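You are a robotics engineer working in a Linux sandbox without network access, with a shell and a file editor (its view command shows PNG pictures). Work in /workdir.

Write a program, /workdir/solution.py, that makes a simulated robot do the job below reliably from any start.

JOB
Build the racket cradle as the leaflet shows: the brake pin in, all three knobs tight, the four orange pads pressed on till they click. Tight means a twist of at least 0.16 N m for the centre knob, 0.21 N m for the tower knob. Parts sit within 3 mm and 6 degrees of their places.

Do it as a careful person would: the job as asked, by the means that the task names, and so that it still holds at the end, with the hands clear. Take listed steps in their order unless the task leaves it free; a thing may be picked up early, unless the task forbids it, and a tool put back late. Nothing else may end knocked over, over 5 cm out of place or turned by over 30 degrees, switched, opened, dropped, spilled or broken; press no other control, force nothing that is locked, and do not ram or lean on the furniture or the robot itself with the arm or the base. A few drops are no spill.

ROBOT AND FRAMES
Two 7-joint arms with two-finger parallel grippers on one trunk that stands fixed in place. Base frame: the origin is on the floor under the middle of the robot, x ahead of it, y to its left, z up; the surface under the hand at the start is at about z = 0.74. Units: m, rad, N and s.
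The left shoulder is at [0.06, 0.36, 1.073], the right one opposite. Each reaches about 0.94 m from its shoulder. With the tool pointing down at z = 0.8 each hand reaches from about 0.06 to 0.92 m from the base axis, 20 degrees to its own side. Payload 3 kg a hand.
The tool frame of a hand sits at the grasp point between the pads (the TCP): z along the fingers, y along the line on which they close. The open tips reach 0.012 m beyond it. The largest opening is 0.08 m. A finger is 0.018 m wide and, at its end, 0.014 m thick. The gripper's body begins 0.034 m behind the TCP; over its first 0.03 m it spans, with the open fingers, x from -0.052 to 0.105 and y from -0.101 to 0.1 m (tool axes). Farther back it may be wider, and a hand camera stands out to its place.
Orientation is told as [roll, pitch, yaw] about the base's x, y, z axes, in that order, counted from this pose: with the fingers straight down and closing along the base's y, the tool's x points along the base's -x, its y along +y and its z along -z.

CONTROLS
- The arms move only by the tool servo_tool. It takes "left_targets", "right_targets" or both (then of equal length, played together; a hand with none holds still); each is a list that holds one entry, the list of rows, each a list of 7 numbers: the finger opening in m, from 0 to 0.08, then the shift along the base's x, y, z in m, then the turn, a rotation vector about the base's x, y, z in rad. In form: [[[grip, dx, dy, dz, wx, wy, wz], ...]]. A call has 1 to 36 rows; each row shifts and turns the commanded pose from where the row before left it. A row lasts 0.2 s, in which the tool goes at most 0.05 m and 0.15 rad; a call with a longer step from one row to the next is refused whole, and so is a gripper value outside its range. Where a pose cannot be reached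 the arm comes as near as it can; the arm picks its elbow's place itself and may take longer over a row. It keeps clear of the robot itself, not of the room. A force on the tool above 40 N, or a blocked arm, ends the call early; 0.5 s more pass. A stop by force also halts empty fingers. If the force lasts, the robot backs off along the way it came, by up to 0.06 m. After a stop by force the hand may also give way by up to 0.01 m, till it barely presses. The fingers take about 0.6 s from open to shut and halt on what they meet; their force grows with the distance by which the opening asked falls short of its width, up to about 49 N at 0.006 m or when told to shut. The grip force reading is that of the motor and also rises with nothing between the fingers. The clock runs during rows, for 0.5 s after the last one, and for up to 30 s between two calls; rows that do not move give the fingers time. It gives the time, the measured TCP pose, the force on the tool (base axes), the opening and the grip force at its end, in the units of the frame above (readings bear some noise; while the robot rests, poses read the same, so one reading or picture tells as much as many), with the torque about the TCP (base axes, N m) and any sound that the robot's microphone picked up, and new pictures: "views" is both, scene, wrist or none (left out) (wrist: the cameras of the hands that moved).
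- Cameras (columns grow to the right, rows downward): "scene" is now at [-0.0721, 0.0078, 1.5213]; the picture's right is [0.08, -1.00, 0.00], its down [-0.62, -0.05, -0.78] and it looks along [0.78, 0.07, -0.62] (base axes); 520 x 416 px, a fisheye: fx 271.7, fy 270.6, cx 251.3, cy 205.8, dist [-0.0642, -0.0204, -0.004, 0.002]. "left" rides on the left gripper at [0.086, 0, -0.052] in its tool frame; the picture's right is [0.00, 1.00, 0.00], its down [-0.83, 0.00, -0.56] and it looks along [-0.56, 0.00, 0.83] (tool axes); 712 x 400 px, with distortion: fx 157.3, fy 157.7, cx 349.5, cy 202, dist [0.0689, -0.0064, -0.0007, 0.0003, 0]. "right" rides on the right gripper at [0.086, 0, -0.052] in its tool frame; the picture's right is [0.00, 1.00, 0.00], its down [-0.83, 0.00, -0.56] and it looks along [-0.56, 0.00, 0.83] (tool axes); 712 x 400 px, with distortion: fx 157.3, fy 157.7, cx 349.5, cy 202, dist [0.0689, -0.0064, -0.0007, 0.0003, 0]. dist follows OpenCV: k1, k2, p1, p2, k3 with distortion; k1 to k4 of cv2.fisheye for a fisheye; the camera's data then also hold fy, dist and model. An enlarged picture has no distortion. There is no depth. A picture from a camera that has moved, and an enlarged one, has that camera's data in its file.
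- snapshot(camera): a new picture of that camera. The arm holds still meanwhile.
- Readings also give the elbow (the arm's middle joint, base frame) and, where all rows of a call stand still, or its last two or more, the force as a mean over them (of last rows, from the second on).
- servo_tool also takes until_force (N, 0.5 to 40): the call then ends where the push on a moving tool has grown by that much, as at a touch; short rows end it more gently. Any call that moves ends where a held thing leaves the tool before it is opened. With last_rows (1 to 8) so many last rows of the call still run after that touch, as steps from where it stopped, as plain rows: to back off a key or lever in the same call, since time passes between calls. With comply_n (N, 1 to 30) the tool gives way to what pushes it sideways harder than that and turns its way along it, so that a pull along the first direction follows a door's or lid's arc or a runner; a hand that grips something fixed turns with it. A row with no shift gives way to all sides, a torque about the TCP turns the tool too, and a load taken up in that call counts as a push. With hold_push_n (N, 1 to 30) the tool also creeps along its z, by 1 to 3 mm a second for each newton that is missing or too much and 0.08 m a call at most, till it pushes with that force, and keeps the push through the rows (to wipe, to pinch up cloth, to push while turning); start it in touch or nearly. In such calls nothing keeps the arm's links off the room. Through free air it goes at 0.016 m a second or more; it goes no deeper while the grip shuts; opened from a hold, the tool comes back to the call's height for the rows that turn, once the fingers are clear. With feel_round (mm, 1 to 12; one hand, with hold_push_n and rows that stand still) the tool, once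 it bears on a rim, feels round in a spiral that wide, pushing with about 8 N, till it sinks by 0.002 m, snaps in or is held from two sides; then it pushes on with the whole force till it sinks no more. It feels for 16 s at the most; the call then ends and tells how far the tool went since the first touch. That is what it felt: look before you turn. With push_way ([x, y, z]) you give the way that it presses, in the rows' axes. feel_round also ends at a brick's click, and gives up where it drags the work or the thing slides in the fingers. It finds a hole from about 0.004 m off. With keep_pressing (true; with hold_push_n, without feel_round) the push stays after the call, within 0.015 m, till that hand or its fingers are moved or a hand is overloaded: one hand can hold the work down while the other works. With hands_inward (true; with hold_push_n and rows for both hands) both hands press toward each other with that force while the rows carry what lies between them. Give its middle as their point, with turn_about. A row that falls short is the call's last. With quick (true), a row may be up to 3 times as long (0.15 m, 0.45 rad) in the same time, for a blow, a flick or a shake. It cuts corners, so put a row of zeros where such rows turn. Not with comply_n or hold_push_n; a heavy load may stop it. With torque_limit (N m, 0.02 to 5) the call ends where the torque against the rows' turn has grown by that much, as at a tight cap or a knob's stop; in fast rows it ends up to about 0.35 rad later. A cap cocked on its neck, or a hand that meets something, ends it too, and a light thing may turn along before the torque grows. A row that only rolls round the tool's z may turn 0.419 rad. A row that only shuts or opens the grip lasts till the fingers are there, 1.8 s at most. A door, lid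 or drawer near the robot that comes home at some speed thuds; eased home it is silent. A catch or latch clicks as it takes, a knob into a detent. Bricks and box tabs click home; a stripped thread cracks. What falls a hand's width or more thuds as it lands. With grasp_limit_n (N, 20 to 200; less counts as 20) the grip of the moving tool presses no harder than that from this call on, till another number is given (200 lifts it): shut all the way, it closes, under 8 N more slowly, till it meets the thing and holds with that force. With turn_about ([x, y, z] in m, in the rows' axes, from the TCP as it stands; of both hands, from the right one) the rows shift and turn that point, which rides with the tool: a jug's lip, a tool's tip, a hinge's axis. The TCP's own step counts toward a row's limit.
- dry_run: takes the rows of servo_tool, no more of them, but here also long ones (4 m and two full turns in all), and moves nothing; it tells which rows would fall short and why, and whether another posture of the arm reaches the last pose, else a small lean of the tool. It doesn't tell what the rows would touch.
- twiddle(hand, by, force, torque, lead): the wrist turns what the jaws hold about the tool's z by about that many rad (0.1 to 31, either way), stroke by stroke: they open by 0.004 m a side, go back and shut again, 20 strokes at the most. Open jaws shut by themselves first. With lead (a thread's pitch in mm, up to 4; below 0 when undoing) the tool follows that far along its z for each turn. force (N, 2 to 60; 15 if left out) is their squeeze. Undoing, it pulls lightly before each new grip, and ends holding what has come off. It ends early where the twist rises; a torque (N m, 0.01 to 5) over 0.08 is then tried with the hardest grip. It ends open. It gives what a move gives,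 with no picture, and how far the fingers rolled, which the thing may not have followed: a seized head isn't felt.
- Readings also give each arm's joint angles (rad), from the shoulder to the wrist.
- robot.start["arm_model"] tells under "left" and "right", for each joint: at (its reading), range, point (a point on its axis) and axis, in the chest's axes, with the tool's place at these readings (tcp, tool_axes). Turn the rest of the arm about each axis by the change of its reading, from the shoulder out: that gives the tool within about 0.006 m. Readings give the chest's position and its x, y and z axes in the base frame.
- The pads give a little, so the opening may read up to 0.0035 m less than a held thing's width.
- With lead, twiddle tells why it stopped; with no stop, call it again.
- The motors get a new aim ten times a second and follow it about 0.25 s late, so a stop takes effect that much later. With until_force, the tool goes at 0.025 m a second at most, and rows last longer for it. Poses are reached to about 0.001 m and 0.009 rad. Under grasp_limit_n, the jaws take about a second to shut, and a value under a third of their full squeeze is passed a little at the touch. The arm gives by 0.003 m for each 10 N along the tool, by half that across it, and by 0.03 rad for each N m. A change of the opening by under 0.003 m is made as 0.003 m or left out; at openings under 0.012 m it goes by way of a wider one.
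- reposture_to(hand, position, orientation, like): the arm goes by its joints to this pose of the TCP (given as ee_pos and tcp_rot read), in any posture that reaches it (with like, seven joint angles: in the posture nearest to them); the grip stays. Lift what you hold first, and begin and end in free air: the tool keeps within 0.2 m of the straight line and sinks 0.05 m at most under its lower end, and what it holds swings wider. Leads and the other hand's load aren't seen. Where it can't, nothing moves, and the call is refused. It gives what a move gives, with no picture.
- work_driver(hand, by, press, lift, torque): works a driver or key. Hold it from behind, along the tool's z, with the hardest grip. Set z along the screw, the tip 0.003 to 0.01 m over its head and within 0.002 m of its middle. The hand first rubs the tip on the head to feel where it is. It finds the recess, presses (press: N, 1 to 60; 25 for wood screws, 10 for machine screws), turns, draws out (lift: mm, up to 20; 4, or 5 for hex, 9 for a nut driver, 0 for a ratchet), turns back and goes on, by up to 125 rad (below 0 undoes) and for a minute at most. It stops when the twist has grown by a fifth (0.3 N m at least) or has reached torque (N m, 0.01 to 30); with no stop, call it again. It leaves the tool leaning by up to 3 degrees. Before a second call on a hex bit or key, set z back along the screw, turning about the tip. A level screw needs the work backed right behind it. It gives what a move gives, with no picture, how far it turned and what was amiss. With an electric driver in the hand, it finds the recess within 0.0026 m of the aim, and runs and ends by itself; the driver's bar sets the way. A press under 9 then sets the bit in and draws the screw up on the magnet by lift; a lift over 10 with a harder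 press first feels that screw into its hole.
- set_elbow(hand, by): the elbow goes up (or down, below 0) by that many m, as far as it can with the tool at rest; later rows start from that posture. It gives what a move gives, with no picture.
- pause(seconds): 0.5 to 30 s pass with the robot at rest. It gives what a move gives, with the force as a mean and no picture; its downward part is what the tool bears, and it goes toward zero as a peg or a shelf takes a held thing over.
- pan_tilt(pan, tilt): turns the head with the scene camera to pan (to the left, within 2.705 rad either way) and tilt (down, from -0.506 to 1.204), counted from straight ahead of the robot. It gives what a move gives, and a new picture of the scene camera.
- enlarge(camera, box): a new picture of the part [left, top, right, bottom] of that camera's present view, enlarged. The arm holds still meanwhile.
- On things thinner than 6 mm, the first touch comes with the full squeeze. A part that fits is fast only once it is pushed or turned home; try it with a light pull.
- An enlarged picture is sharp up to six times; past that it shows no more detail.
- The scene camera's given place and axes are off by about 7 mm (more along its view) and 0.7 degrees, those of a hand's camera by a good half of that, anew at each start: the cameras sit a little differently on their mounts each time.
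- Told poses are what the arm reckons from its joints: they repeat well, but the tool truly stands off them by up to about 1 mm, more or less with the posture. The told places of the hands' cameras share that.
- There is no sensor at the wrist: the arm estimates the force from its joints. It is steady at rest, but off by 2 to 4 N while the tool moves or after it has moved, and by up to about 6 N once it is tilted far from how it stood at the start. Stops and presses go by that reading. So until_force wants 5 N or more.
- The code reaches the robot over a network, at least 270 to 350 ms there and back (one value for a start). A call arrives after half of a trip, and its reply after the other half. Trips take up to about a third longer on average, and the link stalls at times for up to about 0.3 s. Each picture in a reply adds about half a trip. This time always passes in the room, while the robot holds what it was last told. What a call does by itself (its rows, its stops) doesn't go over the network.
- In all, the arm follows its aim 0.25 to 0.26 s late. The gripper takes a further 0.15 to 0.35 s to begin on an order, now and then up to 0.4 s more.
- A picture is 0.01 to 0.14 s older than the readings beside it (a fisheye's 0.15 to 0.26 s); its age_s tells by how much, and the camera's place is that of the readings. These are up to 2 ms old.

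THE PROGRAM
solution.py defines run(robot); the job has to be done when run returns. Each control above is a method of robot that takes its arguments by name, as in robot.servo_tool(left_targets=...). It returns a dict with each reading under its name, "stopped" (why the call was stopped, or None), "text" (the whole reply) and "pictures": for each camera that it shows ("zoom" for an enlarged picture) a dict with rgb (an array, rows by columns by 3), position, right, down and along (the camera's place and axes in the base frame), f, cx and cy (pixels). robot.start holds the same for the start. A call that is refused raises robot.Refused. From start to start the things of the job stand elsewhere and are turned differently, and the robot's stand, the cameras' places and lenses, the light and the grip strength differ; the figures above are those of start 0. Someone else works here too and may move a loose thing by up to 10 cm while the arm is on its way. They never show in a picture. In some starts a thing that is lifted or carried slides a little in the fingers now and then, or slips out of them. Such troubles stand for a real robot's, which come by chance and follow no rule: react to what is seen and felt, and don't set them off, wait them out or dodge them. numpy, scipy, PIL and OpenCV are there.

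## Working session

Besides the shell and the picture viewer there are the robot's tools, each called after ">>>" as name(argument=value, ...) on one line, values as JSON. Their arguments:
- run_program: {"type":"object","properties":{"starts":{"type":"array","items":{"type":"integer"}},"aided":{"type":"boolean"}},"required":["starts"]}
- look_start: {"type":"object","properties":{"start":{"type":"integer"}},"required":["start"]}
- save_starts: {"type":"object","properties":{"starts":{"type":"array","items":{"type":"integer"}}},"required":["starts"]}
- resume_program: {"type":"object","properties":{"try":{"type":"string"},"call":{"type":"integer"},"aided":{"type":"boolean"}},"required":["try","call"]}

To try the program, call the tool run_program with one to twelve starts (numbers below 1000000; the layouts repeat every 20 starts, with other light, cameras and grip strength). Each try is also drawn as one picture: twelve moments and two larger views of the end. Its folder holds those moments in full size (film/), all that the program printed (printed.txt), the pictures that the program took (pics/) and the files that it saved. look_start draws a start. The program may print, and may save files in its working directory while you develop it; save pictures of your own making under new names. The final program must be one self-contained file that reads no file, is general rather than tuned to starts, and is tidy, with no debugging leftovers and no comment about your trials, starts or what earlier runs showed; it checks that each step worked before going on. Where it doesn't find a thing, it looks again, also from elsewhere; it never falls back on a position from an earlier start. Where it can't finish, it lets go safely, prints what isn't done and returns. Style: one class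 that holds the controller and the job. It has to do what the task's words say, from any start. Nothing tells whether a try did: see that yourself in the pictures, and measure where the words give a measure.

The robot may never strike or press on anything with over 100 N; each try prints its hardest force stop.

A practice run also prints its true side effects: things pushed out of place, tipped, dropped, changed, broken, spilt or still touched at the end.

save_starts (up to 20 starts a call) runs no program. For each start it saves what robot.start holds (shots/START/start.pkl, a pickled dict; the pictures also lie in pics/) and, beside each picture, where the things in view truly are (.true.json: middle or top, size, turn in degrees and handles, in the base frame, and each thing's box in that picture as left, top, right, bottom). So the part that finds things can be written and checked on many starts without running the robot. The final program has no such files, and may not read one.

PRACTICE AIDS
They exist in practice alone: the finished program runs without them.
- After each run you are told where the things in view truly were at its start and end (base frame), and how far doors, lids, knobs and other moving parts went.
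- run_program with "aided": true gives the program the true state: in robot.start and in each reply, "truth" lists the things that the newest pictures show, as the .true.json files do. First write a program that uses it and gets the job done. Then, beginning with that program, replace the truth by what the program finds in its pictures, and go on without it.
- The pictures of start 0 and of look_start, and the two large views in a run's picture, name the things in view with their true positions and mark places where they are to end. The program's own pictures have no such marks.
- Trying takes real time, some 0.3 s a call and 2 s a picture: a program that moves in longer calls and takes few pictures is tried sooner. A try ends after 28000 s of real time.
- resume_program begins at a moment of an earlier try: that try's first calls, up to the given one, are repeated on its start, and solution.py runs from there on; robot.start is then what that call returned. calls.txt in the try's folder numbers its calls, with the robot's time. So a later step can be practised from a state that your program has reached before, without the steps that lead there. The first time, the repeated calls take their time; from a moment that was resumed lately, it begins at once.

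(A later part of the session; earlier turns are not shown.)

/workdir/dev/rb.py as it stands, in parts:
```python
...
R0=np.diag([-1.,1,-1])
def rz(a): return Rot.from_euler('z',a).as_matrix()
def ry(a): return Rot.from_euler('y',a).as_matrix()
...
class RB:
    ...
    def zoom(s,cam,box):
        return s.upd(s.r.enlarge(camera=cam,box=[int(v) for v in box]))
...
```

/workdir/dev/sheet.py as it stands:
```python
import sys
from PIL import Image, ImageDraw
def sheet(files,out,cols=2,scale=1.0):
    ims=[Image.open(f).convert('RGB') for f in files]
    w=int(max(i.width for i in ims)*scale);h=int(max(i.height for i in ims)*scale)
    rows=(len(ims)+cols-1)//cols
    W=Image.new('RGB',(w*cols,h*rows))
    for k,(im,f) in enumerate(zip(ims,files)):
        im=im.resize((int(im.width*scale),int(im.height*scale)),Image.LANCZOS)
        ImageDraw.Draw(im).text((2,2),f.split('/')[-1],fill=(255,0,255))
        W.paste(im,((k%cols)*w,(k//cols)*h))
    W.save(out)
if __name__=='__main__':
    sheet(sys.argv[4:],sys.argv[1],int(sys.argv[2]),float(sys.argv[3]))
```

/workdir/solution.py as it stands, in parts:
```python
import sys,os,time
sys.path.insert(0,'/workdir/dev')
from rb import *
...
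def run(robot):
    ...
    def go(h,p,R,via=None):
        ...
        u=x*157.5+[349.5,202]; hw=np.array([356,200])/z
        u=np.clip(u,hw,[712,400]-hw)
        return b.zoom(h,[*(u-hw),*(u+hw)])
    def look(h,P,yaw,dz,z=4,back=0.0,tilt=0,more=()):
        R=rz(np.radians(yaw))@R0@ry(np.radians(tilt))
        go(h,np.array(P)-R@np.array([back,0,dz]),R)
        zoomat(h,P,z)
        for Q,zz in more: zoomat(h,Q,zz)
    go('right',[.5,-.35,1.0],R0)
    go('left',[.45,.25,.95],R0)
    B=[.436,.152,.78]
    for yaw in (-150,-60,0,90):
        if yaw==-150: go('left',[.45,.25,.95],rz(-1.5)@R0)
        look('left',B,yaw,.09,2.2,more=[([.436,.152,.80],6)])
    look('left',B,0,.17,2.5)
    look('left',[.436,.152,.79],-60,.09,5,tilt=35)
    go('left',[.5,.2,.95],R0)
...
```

View /tmp/a.png

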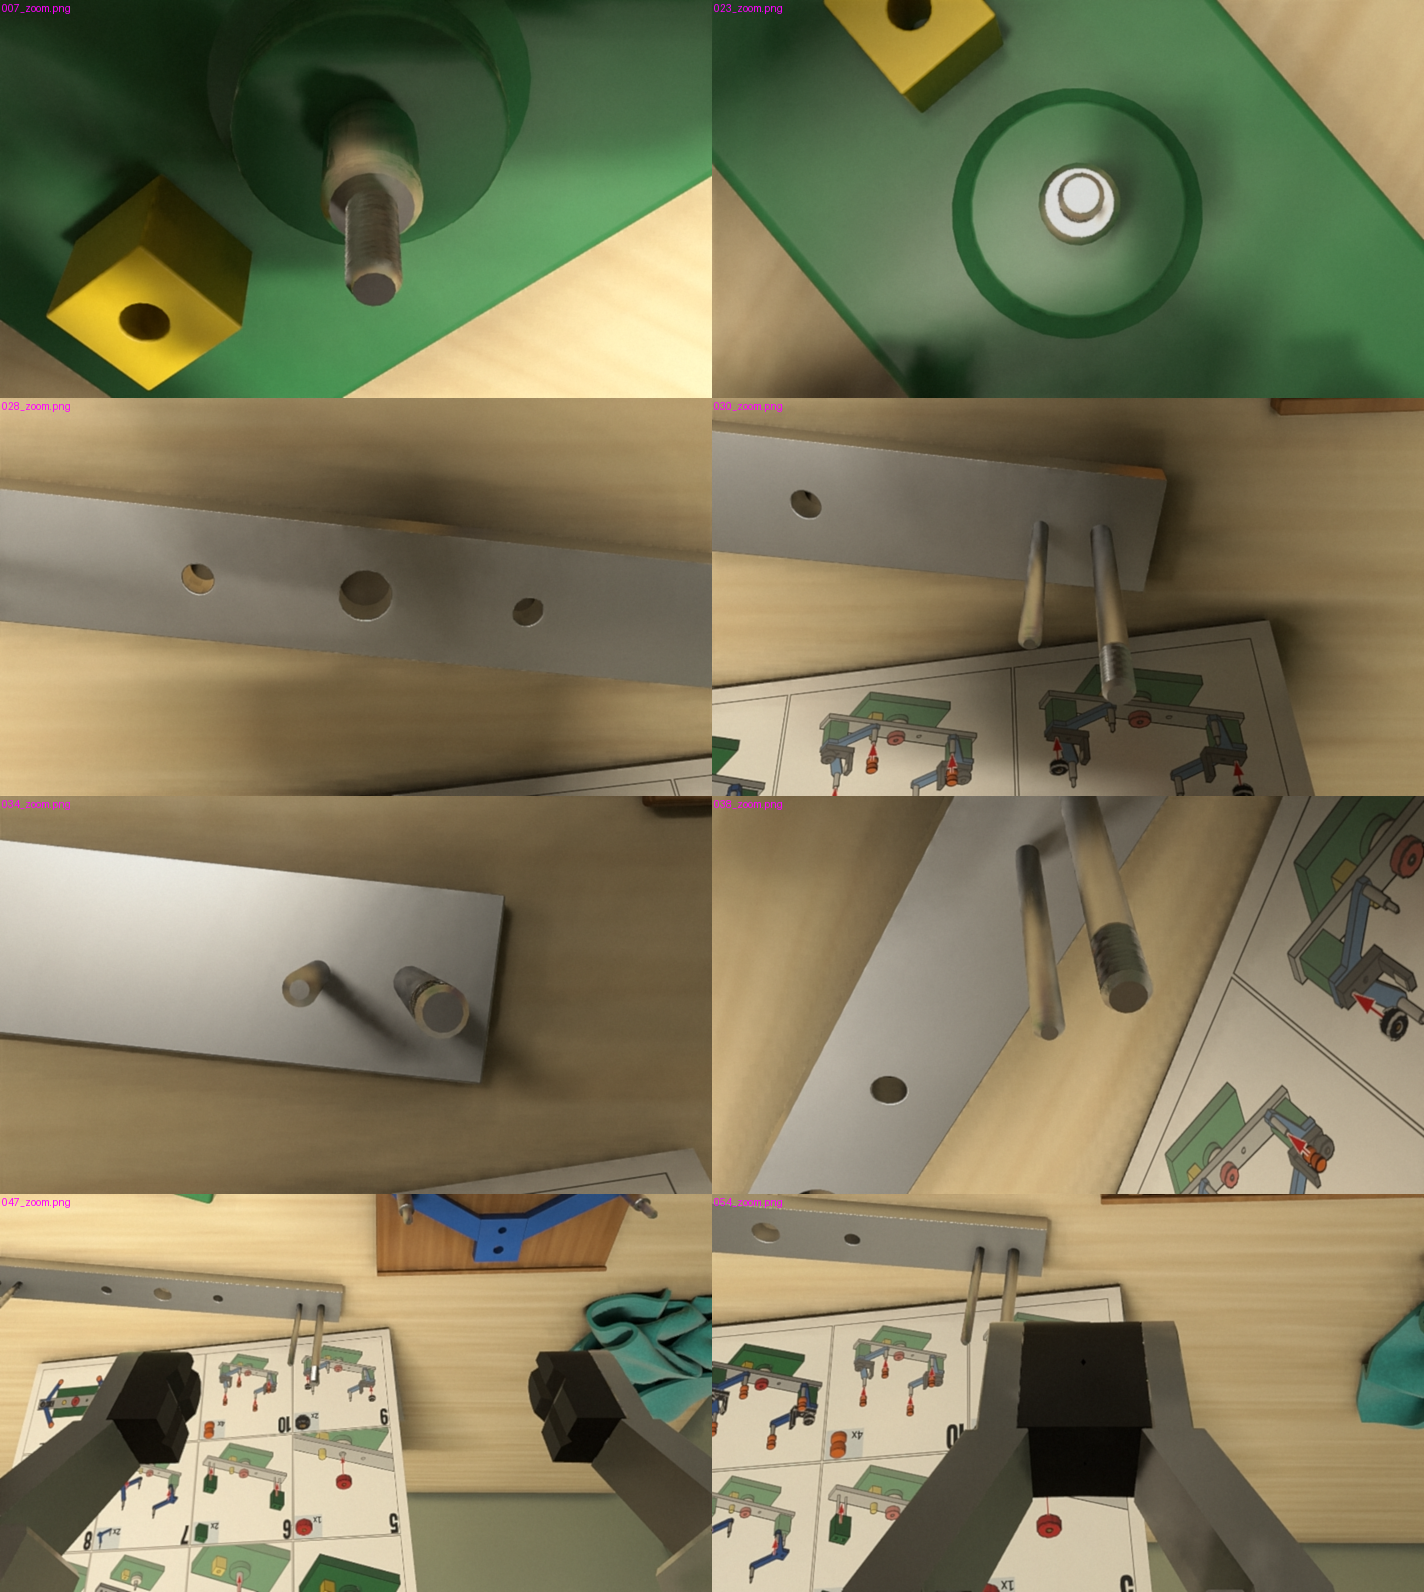

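View /tmp/b.png

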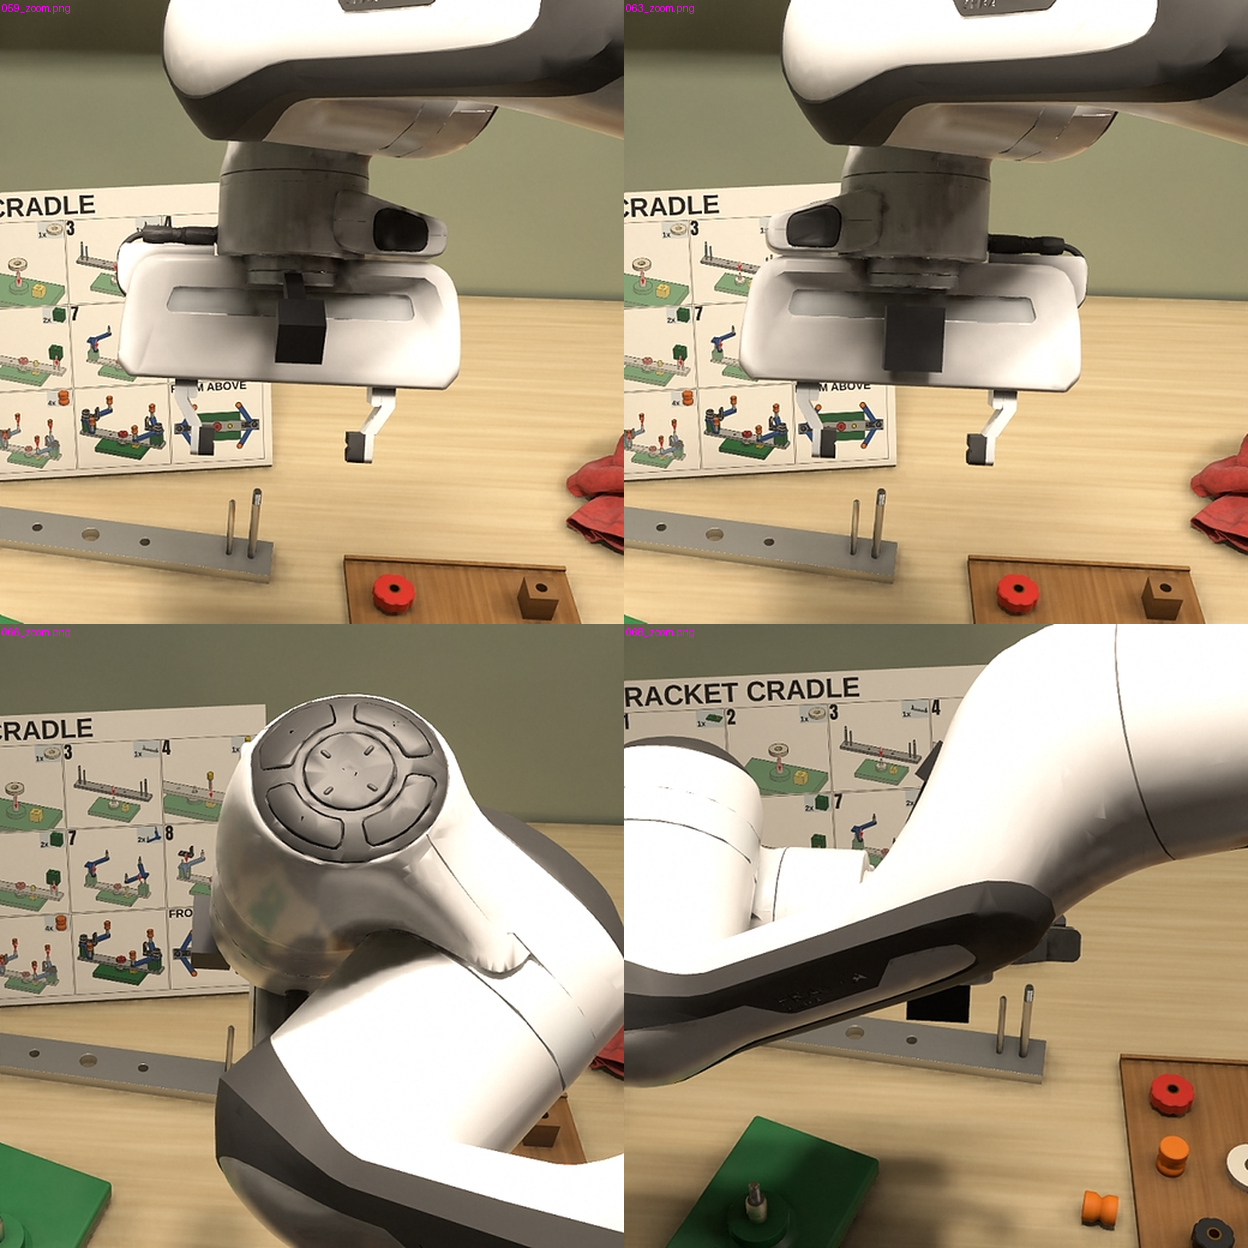

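```bash
cd /workdir; cat > dev/g0.py <<'EOF'
"""first version of geometry + edge matching, for measuring shapes"""
import numpy as np, cv2, json
from types import SimpleNamespace as NS
from scipy.spatial.transform import Rotation as Rot
def unit(v): return v/np.linalg.norm(v,axis=-1,keepdims=True)
def circle(r,x=0,y=0,n=36):
    a=np.arange(n)*2*np.pi/n; return np.c_[x+r*np.cos(a),y+r*np.sin(a)]
def rect(x0,x1,y0,y1): return np.array([[x0,y0],[x1,y0],[x1,y1],[x0,y1]],float)
def prism(lo,z0,z1,hi=None,k=(8,4),edges='tbs'):
    hi=lo if hi is None else hi; n=len(lo)
    a=np.c_[lo,np.full(n,z0)]; b=np.c_[hi,np.full(n,z1)]
    side=unit(np.cross(np.roll(a,-1,0)-a,b-a)); N=np.r_[side,[[0,0,-1],[0,0,1.]]]
    d=np.r_[(side*a).sum(1),-z0,z1]; smooth=n>12; E=[]
    for ring,cap,t in ((a,N[-2],'b'),(b,N[-1],'t')):
        if t not in edges: continue
        T=np.roll(ring,-1,0)-ring; m=1 if smooth else k[0]
        for s in (np.arange(m)+.5)/m: E.append(np.c_[ring+s*T,unit(T),side,np.tile(cap,(n,1)),np.zeros(n)])
    if 's' in edges:
        for s in (np.arange(k[1])+.5)/k[1]: E.append(np.c_[a+s*(b-a),unit(b-a),side,np.roll(side,1,0),np.full(n,smooth)])
    return NS(V=np.r_[a,b],N=N,d=d,E=np.vstack(E) if E else np.zeros((0,13)))
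def cyl(r,z0,z1,x=0,y=0,r1=None,k=5,edges='tbs'): return prism(circle(r,x,y),z0,z1,circle(r if r1 is None else r1,x,y),(1,k),edges)
def rim(r,z,x=0,y=0,up=1,n=24):
    c=circle(1,0,0,n); u=np.tile([0,0,up],(n,1))
    return NS(V=None,E=np.c_[c*r+[x,y],np.full(n,z),-c[:,1],c[:,0],np.zeros(n),u,u,np.zeros(n)])
def edges_of(S): return np.vstack([s.E for s in S])
def inside(S,P):
    r=np.zeros(len(P),bool)
    for s in S:
        if s.V is not None: r|=((P@s.N.T-s.d).max(1)<0)
    return r
def blocked(S,P,c,eps=.3):
    r=np.zeros(len(P),bool); D=c-P
    for s in S:
        if s.V is None: continue
        h=s.d-eps-P@s.N.T; v=D@s.N.T; t=h/np.where(np.abs(v)<1e-9,1e-9,v)
        r|=np.maximum(np.where(v<0,t,0).max(1),0)<np.minimum(np.where(v>=0,t,1).min(1),1)
    return r
def visible(S,c):
    E=edges_of(S); P=E[:,:3]; D=unit(c-P); a=(D*E[:,6:9]).sum(1); b=(D*E[:,9:12]).sum(1)
    ok=np.where(E[:,12]>0,a*b<0,np.maximum(a,b)>.05)
    n1,n2=E[:,6:9]*.2,E[:,9:12]*.2
    cnt=sum(inside(S,P+i*n1+j*n2).astype(int) for i in(-1,1) for j in (-1,1))
    perp=np.abs((n1*n2).sum(1))<.01
    ok&=~(perp&(cnt%2==0))
    return ok&~blocked(S,P,c)
def load(f):
    j=json.load(open(f.replace('.png','.json'))); im=cv2.imread(f)[:,:,::-1]
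    g=cv2.GaussianBlur(np.sqrt(im.astype(np.float32)+4),(0,0),.7)
    return NS(rgb=im,g=g,c=np.array(j['position'])*1000,R=Rot.from_matrix(np.array([j['right'],j['down'],j['along']])).as_matrix(),f=j['f'],pp=np.array([j['cx'],j['cy']]),name=f)
def cam(v,dl):
    return Rot.from_rotvec(dl[3:]*1e-3).as_matrix()@v.R, v.c+dl[:3]@v.R
def proj(v,dl,P):
    R,c=cam(v,dl); X=(P-c)@R.T; return X[:,:2]/np.maximum(X[:,2:],1)*v.f+v.pp
def search(v,u,n,w):
    s=np.arange(-w-1,w+1.01,.5); t=np.c_[-n[:,1],n[:,0]]
    pr=0
    for o in (-1.5,0,1.5):
        X=(u[:,None]+s[None,:,None]*n[:,None]+o*t[:,None]).astype(np.float32)
        pr=pr+cv2.remap(v.g,X[...,0],X[...,1],cv2.INTER_LINEAR)/3
    G=np.linalg.norm(pr[:,2:]-pr[:,:-2],axis=2); s=s[1:-1]
    pk=(G[:,1:-1]>G[:,:-2])&(G[:,1:-1]>=G[:,2:])
    sc=np.where(pk,np.minimum(G[:,1:-1],1.5)*np.exp(-.5*(s[1:-1]/w/.7)**2),0); i=sc.argmax(1)+1; r=np.arange(len(u))
    a,b,c=G[r,i-1],G[r,i],G[r,i+1]; off=s[i]+.25*(a-c)/np.minimum(a-2*b+c,-1e-6)
    return off,np.where(sc.max(1)>0,b,0)
EOF
cat > dev/meas.py <<'EOF'
import sys; sys.path.insert(0,'/workdir/dev')
from g0 import *
from scipy.optimize import least_squares
def pose(p,name):
    R=Rot.from_euler('xyz',[p.get(name+'.rx',0),p.get(name+'.ry',0),p[name+'.yaw']],degrees=True).as_matrix()
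    return R,np.array([p[name+'.x'],p[name+'.y'],p[name+'.z']])
def dl(p,c): return np.array([p[f'{c}{i}'] for i in range(6)])
def fit(p,free,obs,ws,prior={}):
    """obs: (view, cam, thing name, shape fn)"""
    p=dict(p); p0=dict(p)
    for w in ws:
        M=[]
        for v,c,name,fn in obs:
            S=fn(p); R,t=pose(p,name); E=edges_of(S); cc=(cam(v,dl(p,c))[1]-t)@R
            ok=visible(S,cc); P=E[:,:3]@R.T+t; u=proj(v,dl(p,c),P); d=unit(proj(v,dl(p,c),P+E[:,3:6]@R.T*.1)-u+1e-12)
            H,W=v.rgb.shape[:2]; ok&=(u>w+3).all(1)&(u<[W-w-3,H-w-3]).all(1)
            idx=np.where(ok)[0]
            if not len(idx): M.append(None); continue
            n=np.c_[-d[:,1],d[:,0]][idx]; off,g=search(v,u[idx],n,w); k=g>.15
            M.append((idx[k],n[k],(u[idx]+off[:,None]*n)[k],np.minimum(g[k],.6)/.6))
        def res(x):
            q=dict(p); q.update(zip(free,x)); out=[]; C={}
            for (v,c,name,fn),m in zip(obs,M):
                if m is None: continue
                if fn not in C: C[fn]=edges_of(fn(q))[:,:3]
                R,t=pose(q,name); out.append(((proj(v,dl(q,c),C[fn][m[0]]@R.T+t)-m[2])*m[1]).sum(1)*m[3])
            out.append(np.array([(q[k]-p0[k])/prior.get(k,10)*.3 for k in free]))
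            return np.concatenate(out)
        r=least_squares(res,[p[k] for k in free],loss='cauchy',f_scale=max(.5,w/5),max_nfev=8,diff_step=None)
        p.update(zip(free,r.x))
    print('median',np.median(np.abs(r.fun)).round(3),len(r.fun)); print({k:round(float(p[k]),2) for k in free})
    return p
def draw(p,obs,out,cols=2,scale=1):
    ims={}
    for v,c,name,fn in obs:
        im=ims.setdefault(v.name,np.ascontiguousarray(cv2.resize((255*(v.rgb/255)**.7).astype(np.uint8),None,fx=scale,fy=scale,interpolation=cv2.INTER_CUBIC)[:,:,::-1]))
        S=fn(p); R,t=pose(p,name); E=edges_of(S); ok=visible(S,(cam(v,dl(p,c))[1]-t)@R)
        for u in proj(v,dl(p,c),E[ok,:3]@R.T+t):
            if np.abs(u).max()<3000: cv2.circle(im,tuple(int(x) for x in ((u+.5)*scale-.5)*16),20,(255,0,255),-1,cv2.LINE_AA,4)
    L=list(ims.values())
    while len(L)%cols: L.append(L[0]*0)
    cv2.imwrite(out,np.vstack([np.hstack(L[i:i+cols]) for i in range(0,len(L),cols)]))
def back(v,d,u,z):
    R,c=cam(v,d); r=np.r_[(np.array(u)-v.pp)/v.f,1]@R; return c+r*(z-c[2])/r[2]
def tri(L):
    A=np.zeros((3,3)); b=np.zeros(3)
    for v,d,u in L:
        R,c=cam(v,d); r=unit(np.r_[(np.array(u)-v.pp)/v.f,1]@R); Q=np.eye(3)-np.outer(r,r); A+=Q; b+=Q@c
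    return np.linalg.solve(A,b)
EOF
cat > dev/m1.py <<'EOF'
from meas import *
import pickle
D='/workdir/runs/004_start0/pics/%03d_zoom.png'
def base(p):
    return [prism(rect(-p['L'],p['L'],-p['W'],p['W']),p['zb'],p['zp'],k=(20,2),edges='t'),
      prism(rect(p['sx']-p['sh'],p['sx']+p['sh'],-p['sw'],p['sw']),p['zp'],p['zs']),rim(p['rh'],p['zs'],p['sx']),
      cyl(p['rb'],p['zp'],p['zbo'],edges='ts'),rim(p['rr'],p['zp']+.2),cyl(p['rs'],p['zbo'],p['zs1'],edges='s'),cyl(p['rs'],p['zs1'],p['zs2'],r1=p['rs2'],edges='t',k=1),
      cyl(p['rt'],p['zs2'],p['zt1'],edges='s'),cyl(p['rt'],p['zt1'],p['zt2'],r1=p['rt2'],edges='t',k=1)]
p={'base.x':436,'base.y':152,'base.z':740,'base.yaw':160,'L':100,'W':60,'zb':2,'zp':20,'sx':55,'sh':12,'sw':12,'zs':42,'rh':4.5,'rb':22,'zbo':34,'rr':28,'rs':7.5,'zs1':55,'zs2':57,'rs2':6,'rt':4,'zt1':78,'zt2':79,'rt2':3}
p.update({f'l{i}':0 for i in range(6)})
if __name__=='__main__':
    V=[load(D%i) for i in (6,10,13,17,20,7,11,14,18,23)]
    obs=[(v,'l','base',base) for v in V]
    C=[f'l{i}' for i in range(6)]
    p=fit(p,C+['base.x','base.y','base.yaw','zs','sx','zp','zbo'],obs[:5],[16,12,8,6,4])
    p=fit(p,C+['base.x','base.y','base.yaw','zs','sx','zp','zbo','sh','sw','rh','rb','rr','rs','zs2','rs2','rt','zt2','rt2'],obs,[8,6,4,3,3])
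    pickle.dump(p,open('/tmp/p1.pkl','wb'))
    draw(p,[obs[i] for i in (0,1,5,6,7,9)],'/tmp/a.png')
EOF
cd dev; time python3 m1.py
```

```text
median 0.766 1414
{'l0': -2.54, 'l1': 0.01, 'l2': 4.37, 'l3': -4.39, 'l4': -6.9, 'l5': 7.03, 'base.x': 437.49, 'base.y': 150.94, 'base.yaw': 160.9, 'zs': 46.59, 'sx': 55.25, 'zp': 19.89, 'zbo': 41.83}
median 0.438 2430
{'l0': -1.58, 'l1': -0.75, 'l2': 2.58, 'l3': 0.48, 'l4': -0.72, 'l5': -3.46, 'base.x': 437.44, 'base.y': 151.06, 'base.yaw': 160.23, 'zs': 46.15, 'sx': 55.58, 'zp': 21.25, 'zbo': 38.76, 'sh': 13.12, 'sw': 12.95, 'rh': 4.69, 'rb': 24.1, 'rr': 30.33, 'rs': 8.04, 'zs2': 60.14, 'rs2': 6.68, 'rt': 4.06, 'zt2': 79.21, 'rt2': 3.0}
real	0m5.323s
user	0m8.730s
sys	0m0.219s
```

View /tmp/a.png

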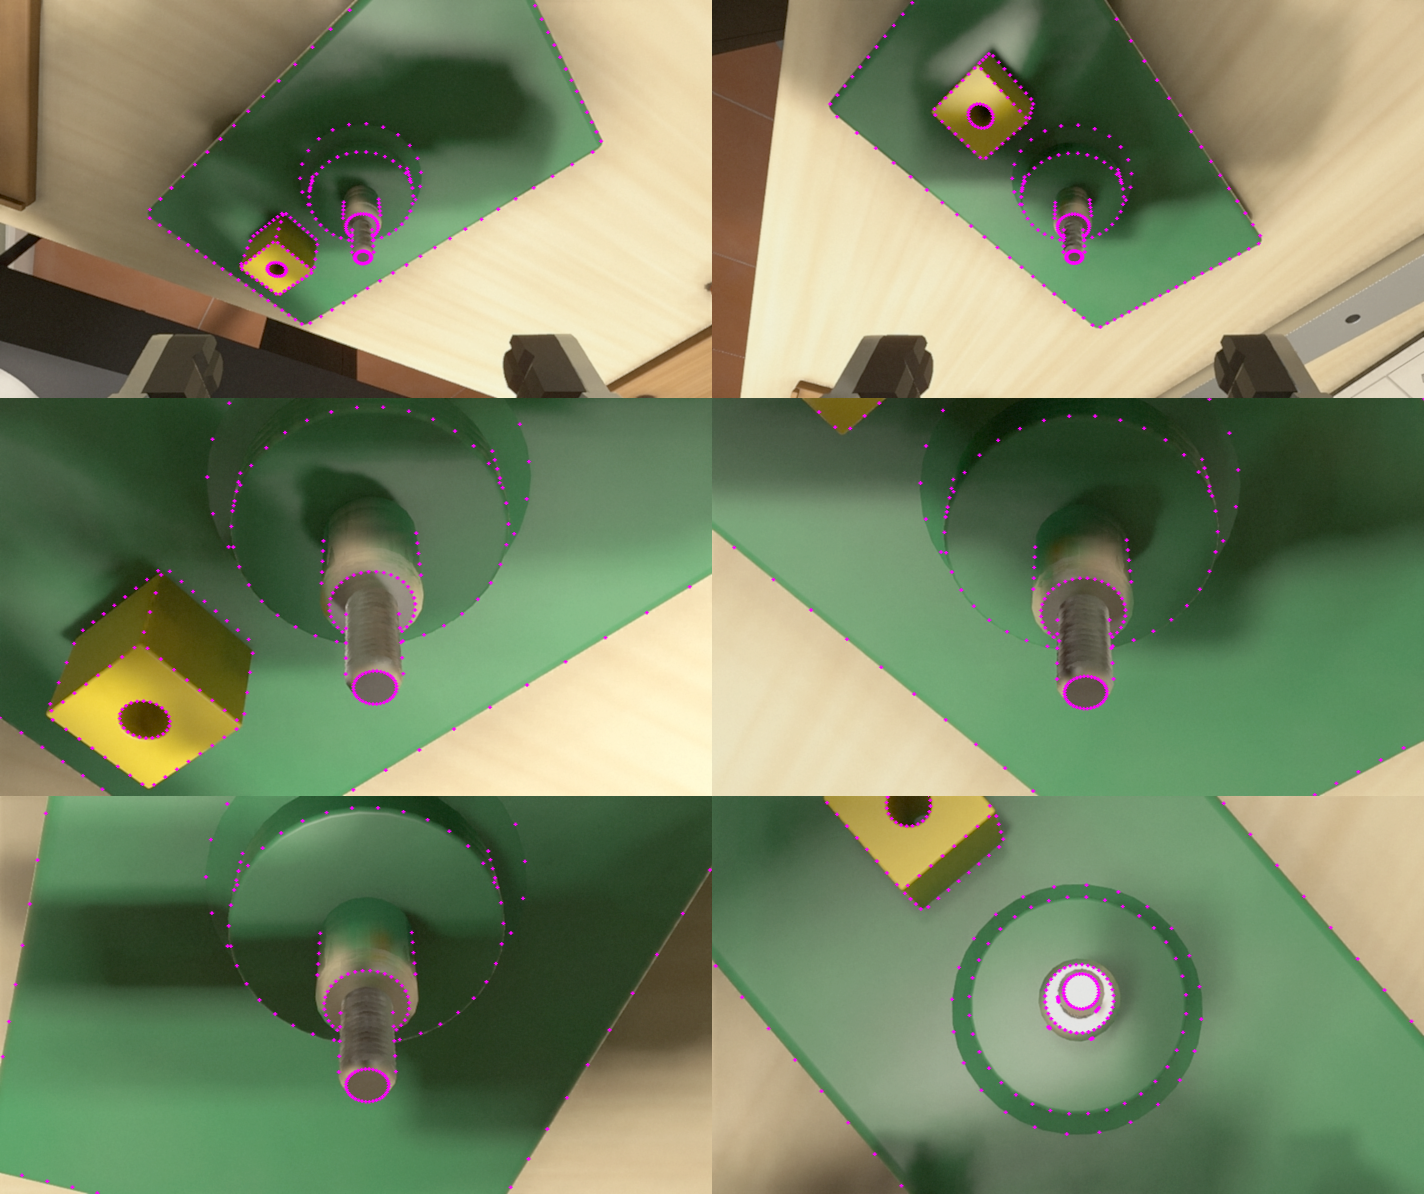

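```bash
cd /workdir; python3 - <<'EOF'
s=open('solution.py').read()
head=s[:s.index("    go('right',[.5,-.35,1.0],R0)")]
open('dev/exp_head.py','w').write(head)
open('solution.py','w').write(head+'''
    go('left',[.42,.42,.95],R0)
    for yaw,tilt in ((0,0),(-90,0),(-170,0),(80,0)):
        if yaw==80: go('left',[.42,.42,.95],rz(-1)@R0)
        look('left',[.36,.365,.77],yaw,.08,4,more=[([.47,.419,.76],2.5)])
    for yaw in (0,-90,-170):
        look('left',[.475,.419,.76],yaw,.1,5,more=[([.42,.33,.78],5),([.42,.51,.78],5)])
    go('left',[.42,.5,1.0],rz(-1)@R0)
    go('right',[.5,-.25,.95],R0)
    for P,z in (([.468,-.322,.775],4),([.602,-.19,.757],6),([.53,-.251,.755],6),([.455,-.205,.757],6),([.364,-.248,.757],6),([.482,-.12,.752],6),([.602,-.32,.765],5)):
        for yaw in ((-80,0,90,170) if P[1]<-.3 else (0,90,170)):
            if b.pose('right')[1][0,0]>.5: go('right',b.pose('right')[0],rz(1)@R0)
            look('right',P,yaw,.075,z)
    go('right',[.5,-.25,.95],rz(1)@R0)
    look('right',[.48,-.25,.75],0,.2,1.6)
    def scene(P,hw):
        c=robot.start['pictures']['scene']; v=np.array([c['right'],c['down'],c['along']])@(np.array(P)-c['position'])
        r=np.hypot(*v[:2]); th=np.arctan2(r,v[2]); u=v[:2]/r*th*(1-.0642*th*th)*271+[c['cx'],c['cy']]
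        b.zoom('scene',[*(u-hw),*(u+hw)])
    for a in (90,-90):
        R=R0@ry(np.radians(42))@rz(np.radians(a))
        go('right',[.42,-.02,1.0],R0@ry(np.radians(42)))
        go('right',[.42,-.02,1.0],R)
        scene(np.array([.42,-.02,1.0])-R[:,2]*.07,50)
''')
EOF
cat > dev/m2.py <<'EOF'
from meas import *
import pickle
p=pickle.load(open('/tmp/p1.pkl','rb'))
D='/workdir/runs/004_start0/pics/%03d_zoom.png'
def bar(p):
    S=[prism(rect(-p['bL'],p['bL'],-p['bW'],p['bW']),0,p['bt'],k=(30,1)),rim(p['rc'],p['bt'])]
    for s in (-1,1):
        S+=[rim(p['rp'],p['bt'],s*p['px']),cyl(p['r1'],p['bt'],p['z1']-1.5,s*p['x1'],edges='s',k=10),cyl(p['r1'],p['z1']-1.5,p['z1'],s*p['x1'],r1=p['r1t'],edges='t'),
         cyl(p['r2'],p['bt'],p['z2']-1.5,s*p['x2'],edges='s',k=10),cyl(p['r2'],p['z2']-1.5,p['z2'],s*p['x2'],r1=p['r2t'],edges='t')]
    return S
p.update({'bar.x':664.5,'bar.y':98.5,'bar.z':740,'bar.yaw':-96,'bL':180,'bW':22.5,'bt':12,'rc':8.5,'rp':4.7,'px':55,'r1':4,'z1':100,'x1':160,'r1t':3,'r2':3,'z2':84,'x2':140,'r2t':1.8})
V=[load(D%i) for i in (26,28,30,31,33,34,37,38,41,42)]
obs=[(v,'l','bar',bar) for v in V]
p=fit(p,['bar.x','bar.y','bar.yaw','x1','x2','z2'],obs,[16,12,8,6])
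p=fit(p,['bar.x','bar.y','bar.yaw','bar.z','bL','bW','rc','rp','px','r1','z1','x1','r1t','r2','z2','x2','r2t'],obs,[8,6,4,3])
draw(p,[obs[i] for i in (1,2,5,7)],'/tmp/a.png')
EOF
cd dev; python3 m2.py
```

```text
median 0.937 1996
{'bar.x': 664.72, 'bar.y': 98.57, 'bar.yaw': -96.29, 'x1': 160.2, 'x2': 138.02, 'z2': 83.26}
median 0.553 1978
{'bar.x': 664.6, 'bar.y': 98.63, 'bar.yaw': -96.31, 'bar.z': 739.5, 'bL': 179.91, 'bW': 22.51, 'rc': 8.67, 'rp': 5.04, 'px': 54.92, 'r1': 4.01, 'z1': 101.11, 'x1': 160.22, 'r1t': 2.97, 'r2': 3.01, 'z2': 84.03, 'x2': 138.12, 'r2t': 1.59}
```

>>> run_program(starts=[0], aided=true)

```text
start 0: the program ran to its end; ended at 160 s after 89 calls; force stops 0; side effects: none; picture: runs/005_start0/film.png
truly, at the start (base frame, m): cradle base middle [0.436, 0.152, 0.78], turned 160.0 degrees; thrust ring middle [0.53, -0.251, 0.752], turned -79.0 degrees; turntable bar middle [0.664, 0.099, 0.79], turned -96.0 degrees; brake pin middle [0.364, -0.248, 0.757], turned -17.0 degrees; tower block middle [0.382, -0.336, 0.773], turned 118.0 degrees; shoulder arm middle [0.57, 0.423, 0.776], turned 2.0 degrees; head support middle [0.353, 0.478, 0.775], turned 69.0 degrees; tower block middle [0.468, -0.322, 0.773], turned 57.0 degrees; shoulder arm middle [0.455, 0.419, 0.776], turned 2.0 degrees; head support middle [0.36, 0.365, 0.775], turned -88.0 degrees; centre knob middle [0.602, -0.19, 0.757], turned 90.0 degrees; tower knob middle [0.455, -0.205, 0.757], turned 90.0 degrees; shoulder pad middle [0.482, -0.12, 0.752], turned -9.0 degrees; shoulder pad middle [0.531, -0.182, 0.761], turned -109.0 degrees; tower knob middle [0.357, -0.187, 0.757], turned 65.0 degrees; shoulder pad middle [0.538, -0.33, 0.761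], turned 127.0 degrees
truly, at the end (base frame, m): cradle base middle [0.436, 0.152, 0.78], turned 160.0 degrees; thrust ring middle [0.53, -0.251, 0.752], turned -79.0 degrees; turntable bar middle [0.664, 0.099, 0.79], turned -96.0 degrees; brake pin middle [0.364, -0.248, 0.757], turned -17.0 degrees; tower block middle [0.382, -0.336, 0.773], turned 118.0 degrees; shoulder arm middle [0.57, 0.423, 0.776], turned 2.0 degrees; head support middle [0.353, 0.478, 0.775], turned 69.0 degrees; tower block middle [0.468, -0.322, 0.773], turned 57.0 degrees; shoulder arm middle [0.455, 0.419, 0.776], turned 2.0 degrees; head support middle [0.36, 0.365, 0.775], turned -88.0 degrees; centre knob middle [0.602, -0.19, 0.757], turned 90.0 degrees; tower knob middle [0.455, -0.205, 0.757], turned 90.0 degrees; shoulder pad middle [0.482, -0.12, 0.752], turned -9.0 degrees; shoulder pad middle [0.531, -0.182, 0.761], turned -109.0 degrees; tower knob middle [0.357, -0.187, 0.757], turned 65.0 degrees; shoulder pad middle [0.538, -0.33, 0.761], turned 127.0 degrees
.53  1.35] 0.0 act [ 0.31  0.38 -0.22  2.25  0.17  0.53  1.34] fk [0.0002 0.0002 0.    ]
    ["right joints allow a turn about the tool's z of: [1.222, -5.76]"]
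75 right err [0.0002 0.0004 0.0006] [0.004 0.002 0.005] pred [ 0.06  0.37  0.02  2.24 -0.01  0.53  0.08] 0.0 act [ 0.05  0.37  0.02  2.24 -0.01  0.53  0.07] fk [-0.0001 -0.0002  0.    ]
    ["right joints allow a turn about the tool's z of: [2.618, -4.363]"]
77 right err [ 0.0001  0.     -0.0002] [-0.002 -0.003 -0.006] pred [-0.23  0.39  0.29  2.24 -0.21  0.54 -1.35] 0.0 act [-0.23  0.39  0.29  2.24 -0.22  0.53 -1.34] fk [0.0001 0.0003 0.0004]
    ["right joints allow a turn about the tool's z of: [4.189, -2.793]"]
79 right err [-0.0006  0.     -0.0006] [-0.001  0.007  0.007] pred [-0.49  0.44  0.54  2.23 -0.42  0.57 -2.6 ] 0.0 act [-0.5   0.44  0.55  2.22 -0.42  0.58 -2.61] fk [ 0.0005 -0.0001 -0.0002]
    ["right joints allow a turn about the tool's z of: [5.585, -1.396]"]
81 right err [-0.0001  0.0002  0.0002] [-0.003 -0.001 -0.007] pred [-0.31 -0.11  0.56  2.52  0.09  0.71 -0.82] 0.0 act [-0.29 -0.11  0.54  2.52  0.08  0.71 -0.8 ] fk [ 0.0001 -0.0002  0.0004]
    ["right joints allow a turn about the tool's z of: [3.491, -2.793]"]
82 right err [-0.0002  0.0002  0.0005] [ 0.003  0.005 -0.002] pred [-0.35 -0.18  0.62  2.59  0.16  0.71  0.14] 0.0 act [-0.33 -0.18  0.6   2.58  0.16  0.71  0.14] fk [0.0006 0.0002 0.0006]
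    ["right joints allow a turn about the tool's z of: [2.618, -3.84]"]
84 right err [-0.0003  0.0004  0.    ] [ 0.002 -0.009  0.006] pred [-0.11  0.38  0.78  1.89  0.19  1.55  0.65] 0.0 act [-0.12  0.38  0.8   1.9   0.18  1.54  0.66] fk [-0.0008  0.0003 -0.0002]
    ["right joints allow a turn about the tool's z of: [1.396, -5.061]"]
85 right err [ 0.      0.0002 -0.0007] [ 0.003 -0.    -0.008] pred [0.3  0.3  0.32 1.89 0.32 1.59 2.08] 0.0279 act [0.52 0.28 0.09 1.89 0.37 1.6  2.07] fk [-0.     -0.0001  0.0002]
    ["right joints allow a turn about the tool's z of: [0.0, -6.283]"]
87 right err [-0.0004  0.0006  0.0008] [ 0.004 -0.003 -0.001] pred [0.38 0.29 0.23 1.88 0.34 1.59 0.53] 0.0 act [0.38 0.29 0.24 1.89 0.34 1.59 0.52] fk [ 0.0005 -0.0004  0.0001]
    ["right joints allow a turn about the tool's z of: [1.571, -5.061]"]
88 right err [-0.0004  0.0009 -0.0003] [0.005 0.005 0.003] pred [ 0.23  0.31  0.4   1.89  0.3   1.58 -1.01] 0.0 act [ 0.23  0.31  0.4   1.88  0.3   1.58 -1.02] fk [0.0003 0.0001 0.0001]
    ["right joints allow a turn about the tool's z of: [3.142, -3.491]"]
```

View /tmp/a.png

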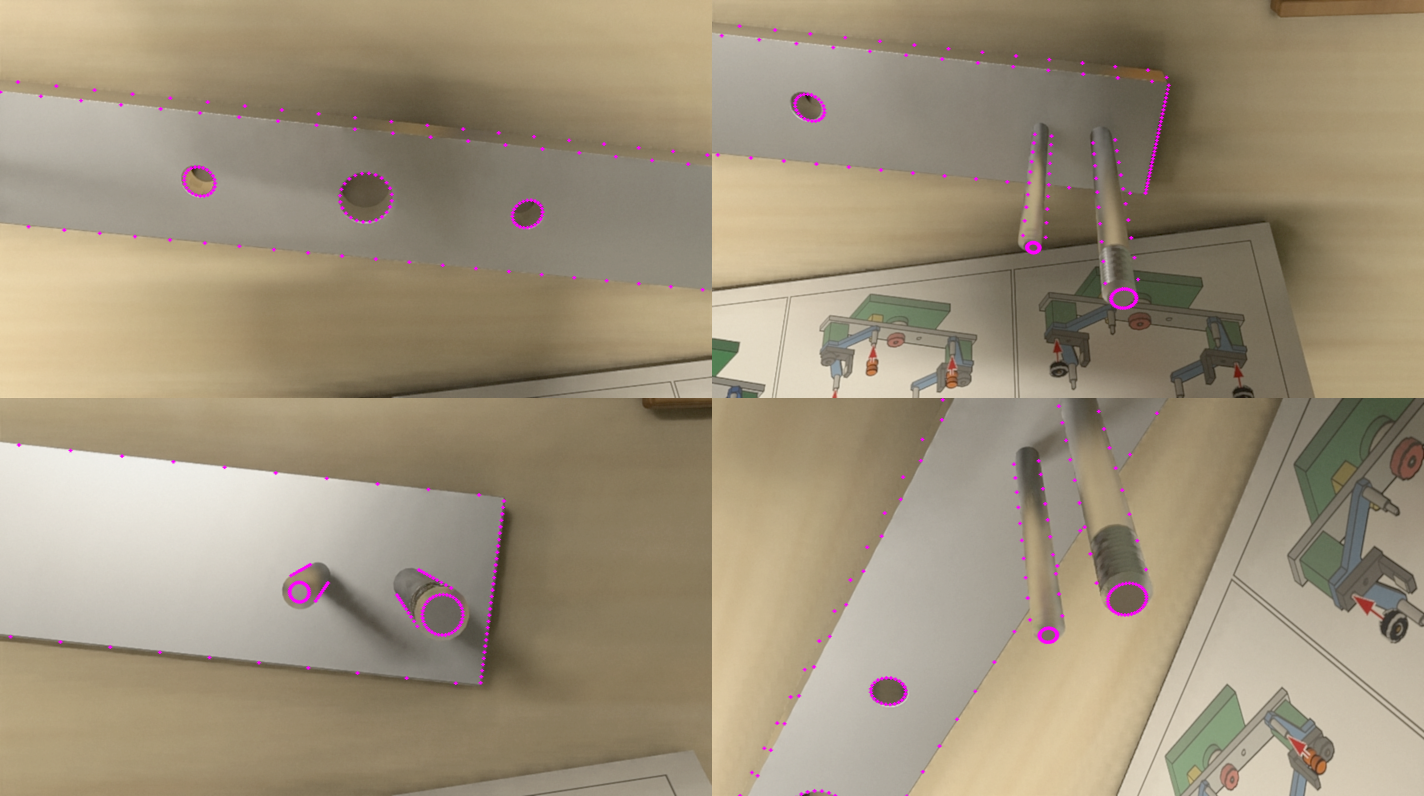

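```bash
cd /workdir/runs/005_start0/pics; ls *zoom.png | tr '\n' ' '; F=($(ls *zoom.png)); python3 /workdir/dev/sheet.py /tmp/b.png 2 1.5 ${F[@]: -2}; cat ${F[-1]/png/json}; cd /workdir; cat > dev/m3.py <<'EOF'
from meas import *
import pickle,glob
p=pickle.load(open('/tmp/p1.pkl','rb'))
F=sorted(glob.glob('/workdir/runs/005_start0/pics/*zoom.png'))
V=[load(f) for f in F[:17]]
d=dl(p,'l')
def sup(p):
    return [prism(rect(p['s0'],p['s1'],-p['sW'],p['sW']),0,p['st'],k=(14,2)),rim(p['sr1'],p['st'],0),rim(p['sr2'],p['st'],-22),
      prism(rect(p['u0'],p['u1'],-p['uW'],p['uW']),p['st'],p['uz'],k=(5,10)),prism(rect(p['u1'],p['u2'],-p['pW'],p['pW']),p['pz0'],p['pz1'],k=(5,5))]
def arm(p):
    S=[prism(rect(p['h0'],p['h1'],-p['hW'],p['hW']),0,p['at'],k=(12,2)),rim(p['ar1'],p['at'],0),rim(p['ar2'],p['at'],-22)]
    for s in (-1,1):
        e=np.array([p['qx'],s*p['qy']]); a=np.array([p['ax'],s*p['ay']]); t=unit(e-a); n=np.array([-t[1],t[0]])*p['lw']
        S+=[prism(np.array([a-n,e-n,e+n,a+n]),0,p['at']-.1,k=(20,1),edges='tb'),cyl(p['qr'],p['at'],p['qz'],*e,edges='ts'),cyl(p['qr2'],p['qz'],p['qz2']-1.5,*e,edges='s'),cyl(p['qr2'],p['qz2']-1.5,p['qz2'],*e,r1=p['qr3'],edges='t')]
    return S
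p.update({'sup.x':360.7,'sup.y':344,'sup.z':748,'sup.yaw':-88,'s0':-55,'s1':13,'sW':13,'st':10,'sr1':4.6,'sr2':3.6,'u0':-56,'u1':-48,'uW':8,'uz':54,'u2':-46,'pW':7,'pz0':32,'pz1':50})
p.update({'arm.x':487,'arm.y':420,'arm.z':748,'arm.yaw':2,'h0':-35,'h1':13,'hW':18,'at':10,'ar1':4.6,'ar2':3.6,'qx':-66,'qy':88,'ax':-18,'ay':12,'lw':10,'qr':6,'qz':40,'qr2':3.5,'qz2':56,'qr3':2})
if __name__=='__main__':
    obs=[(v,'l','sup',sup) for v in V[0:8:2]]
    p=fit(p,['sup.x','sup.y','sup.yaw','s0','s1'],obs,[16,12,8,6])
    p=fit(p,['sup.x','sup.y','sup.yaw','s0','s1','sW','st','sr1','sr2','u0','u1','uW','uz','u2','pW','pz0','pz1'],obs,[10,8,6,4,3])
    o2=[(v,'l','arm',arm) for v in V[1:8:2]+V[8:17]]
    p=fit(p,['arm.x','arm.y','arm.yaw','qx','qy','ax','h0','h1'],o2,[16,12,8,6])
    p=fit(p,['arm.x','arm.y','arm.yaw','qx','qy','ax','h0','h1','hW','at','ar1','ar2','lw','qr','qz','qr2','qz2','qr3'],o2,[10,8,6,4,3])
    draw(p,[obs[0],obs[1],obs[2],o2[0],o2[4],o2[5],o2[7],o2[9]],'/tmp/a.png')
EOF
cd dev; python3 m3.py
```

```text
003_zoom.png 004_zoom.png 007_zoom.png 008_zoom.png 010_zoom.png 011_zoom.png 015_zoom.png 016_zoom.png 019_zoom.png 020_zoom.png 021_zoom.png 024_zoom.png 025_zoom.png 026_zoom.png 028_zoom.png 029_zoom.png 030_zoom.png 036_zoom.png 039_zoom.png 041_zoom.png 044_zoom.png 048_zoom.png 050_zoom.png 053_zoom.png 057_zoom.png 059_zoom.png 062_zoom.png 066_zoom.png 068_zoom.png 071_zoom.png 075_zoom.png 077_zoom.png 080_zoom.png 084_zoom.png 086_zoom.png 089_zoom.png 093_zoom.png 095_zoom.png 098_zoom.png 100_zoom.png 104_zoom.png 108_zoom.png 111_zoom.png {"position": [-0.0721, 0.0078, 1.5213], "right": [0.0846, -0.9964, 0.0], "down": [-0.6218, -0.0528, -0.7814], "along": [0.7786, 0.0661, -0.624], "f": 1338.3, "cx": 113.5, "cy": 194.4, "age_s": 0.188}median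 1.782 759
{'sup.x': 362.32, 'sup.y': 342.05, 'sup.yaw': -88.39, 's0': -56.51, 's1': 13.45}
median 0.464 768
{'sup.x': 362.22, 'sup.y': 343.01, 'sup.yaw': -88.21, 's0': -55.66, 's1': 14.2, 'sW': 13.11, 'st': 11.1, 'sr1': 4.62, 'sr2': 3.63, 'u0': -54.88, 'u1': -46.34, 'uW': 8.53, 'uz': 52.85, 'u2': -44.44, 'pW': 7.95, 'pz0': 34.82, 'pz1': 51.18}
median 1.288 2331
{'arm.x': 488.38, 'arm.y': 419.19, 'arm.yaw': 1.71, 'qx': -66.94, 'qy': 88.91, 'ax': -16.1, 'h0': -33.56, 'h1': 14.18}
median 0.853 2131
{'arm.x': 488.12, 'arm.y': 419.13, 'arm.yaw': 1.7, 'qx': -66.77, 'qy': 88.95, 'ax': -15.93, 'h0': -33.1, 'h1': 14.34, 'hW': 20.13, 'at': 9.25, 'ar1': 4.75, 'ar2': 3.7, 'lw': 10.73, 'qr': 6.0, 'qz': 40.23, 'qr2': 3.55, 'qz2': 55.59, 'qr3': 2.14}
```

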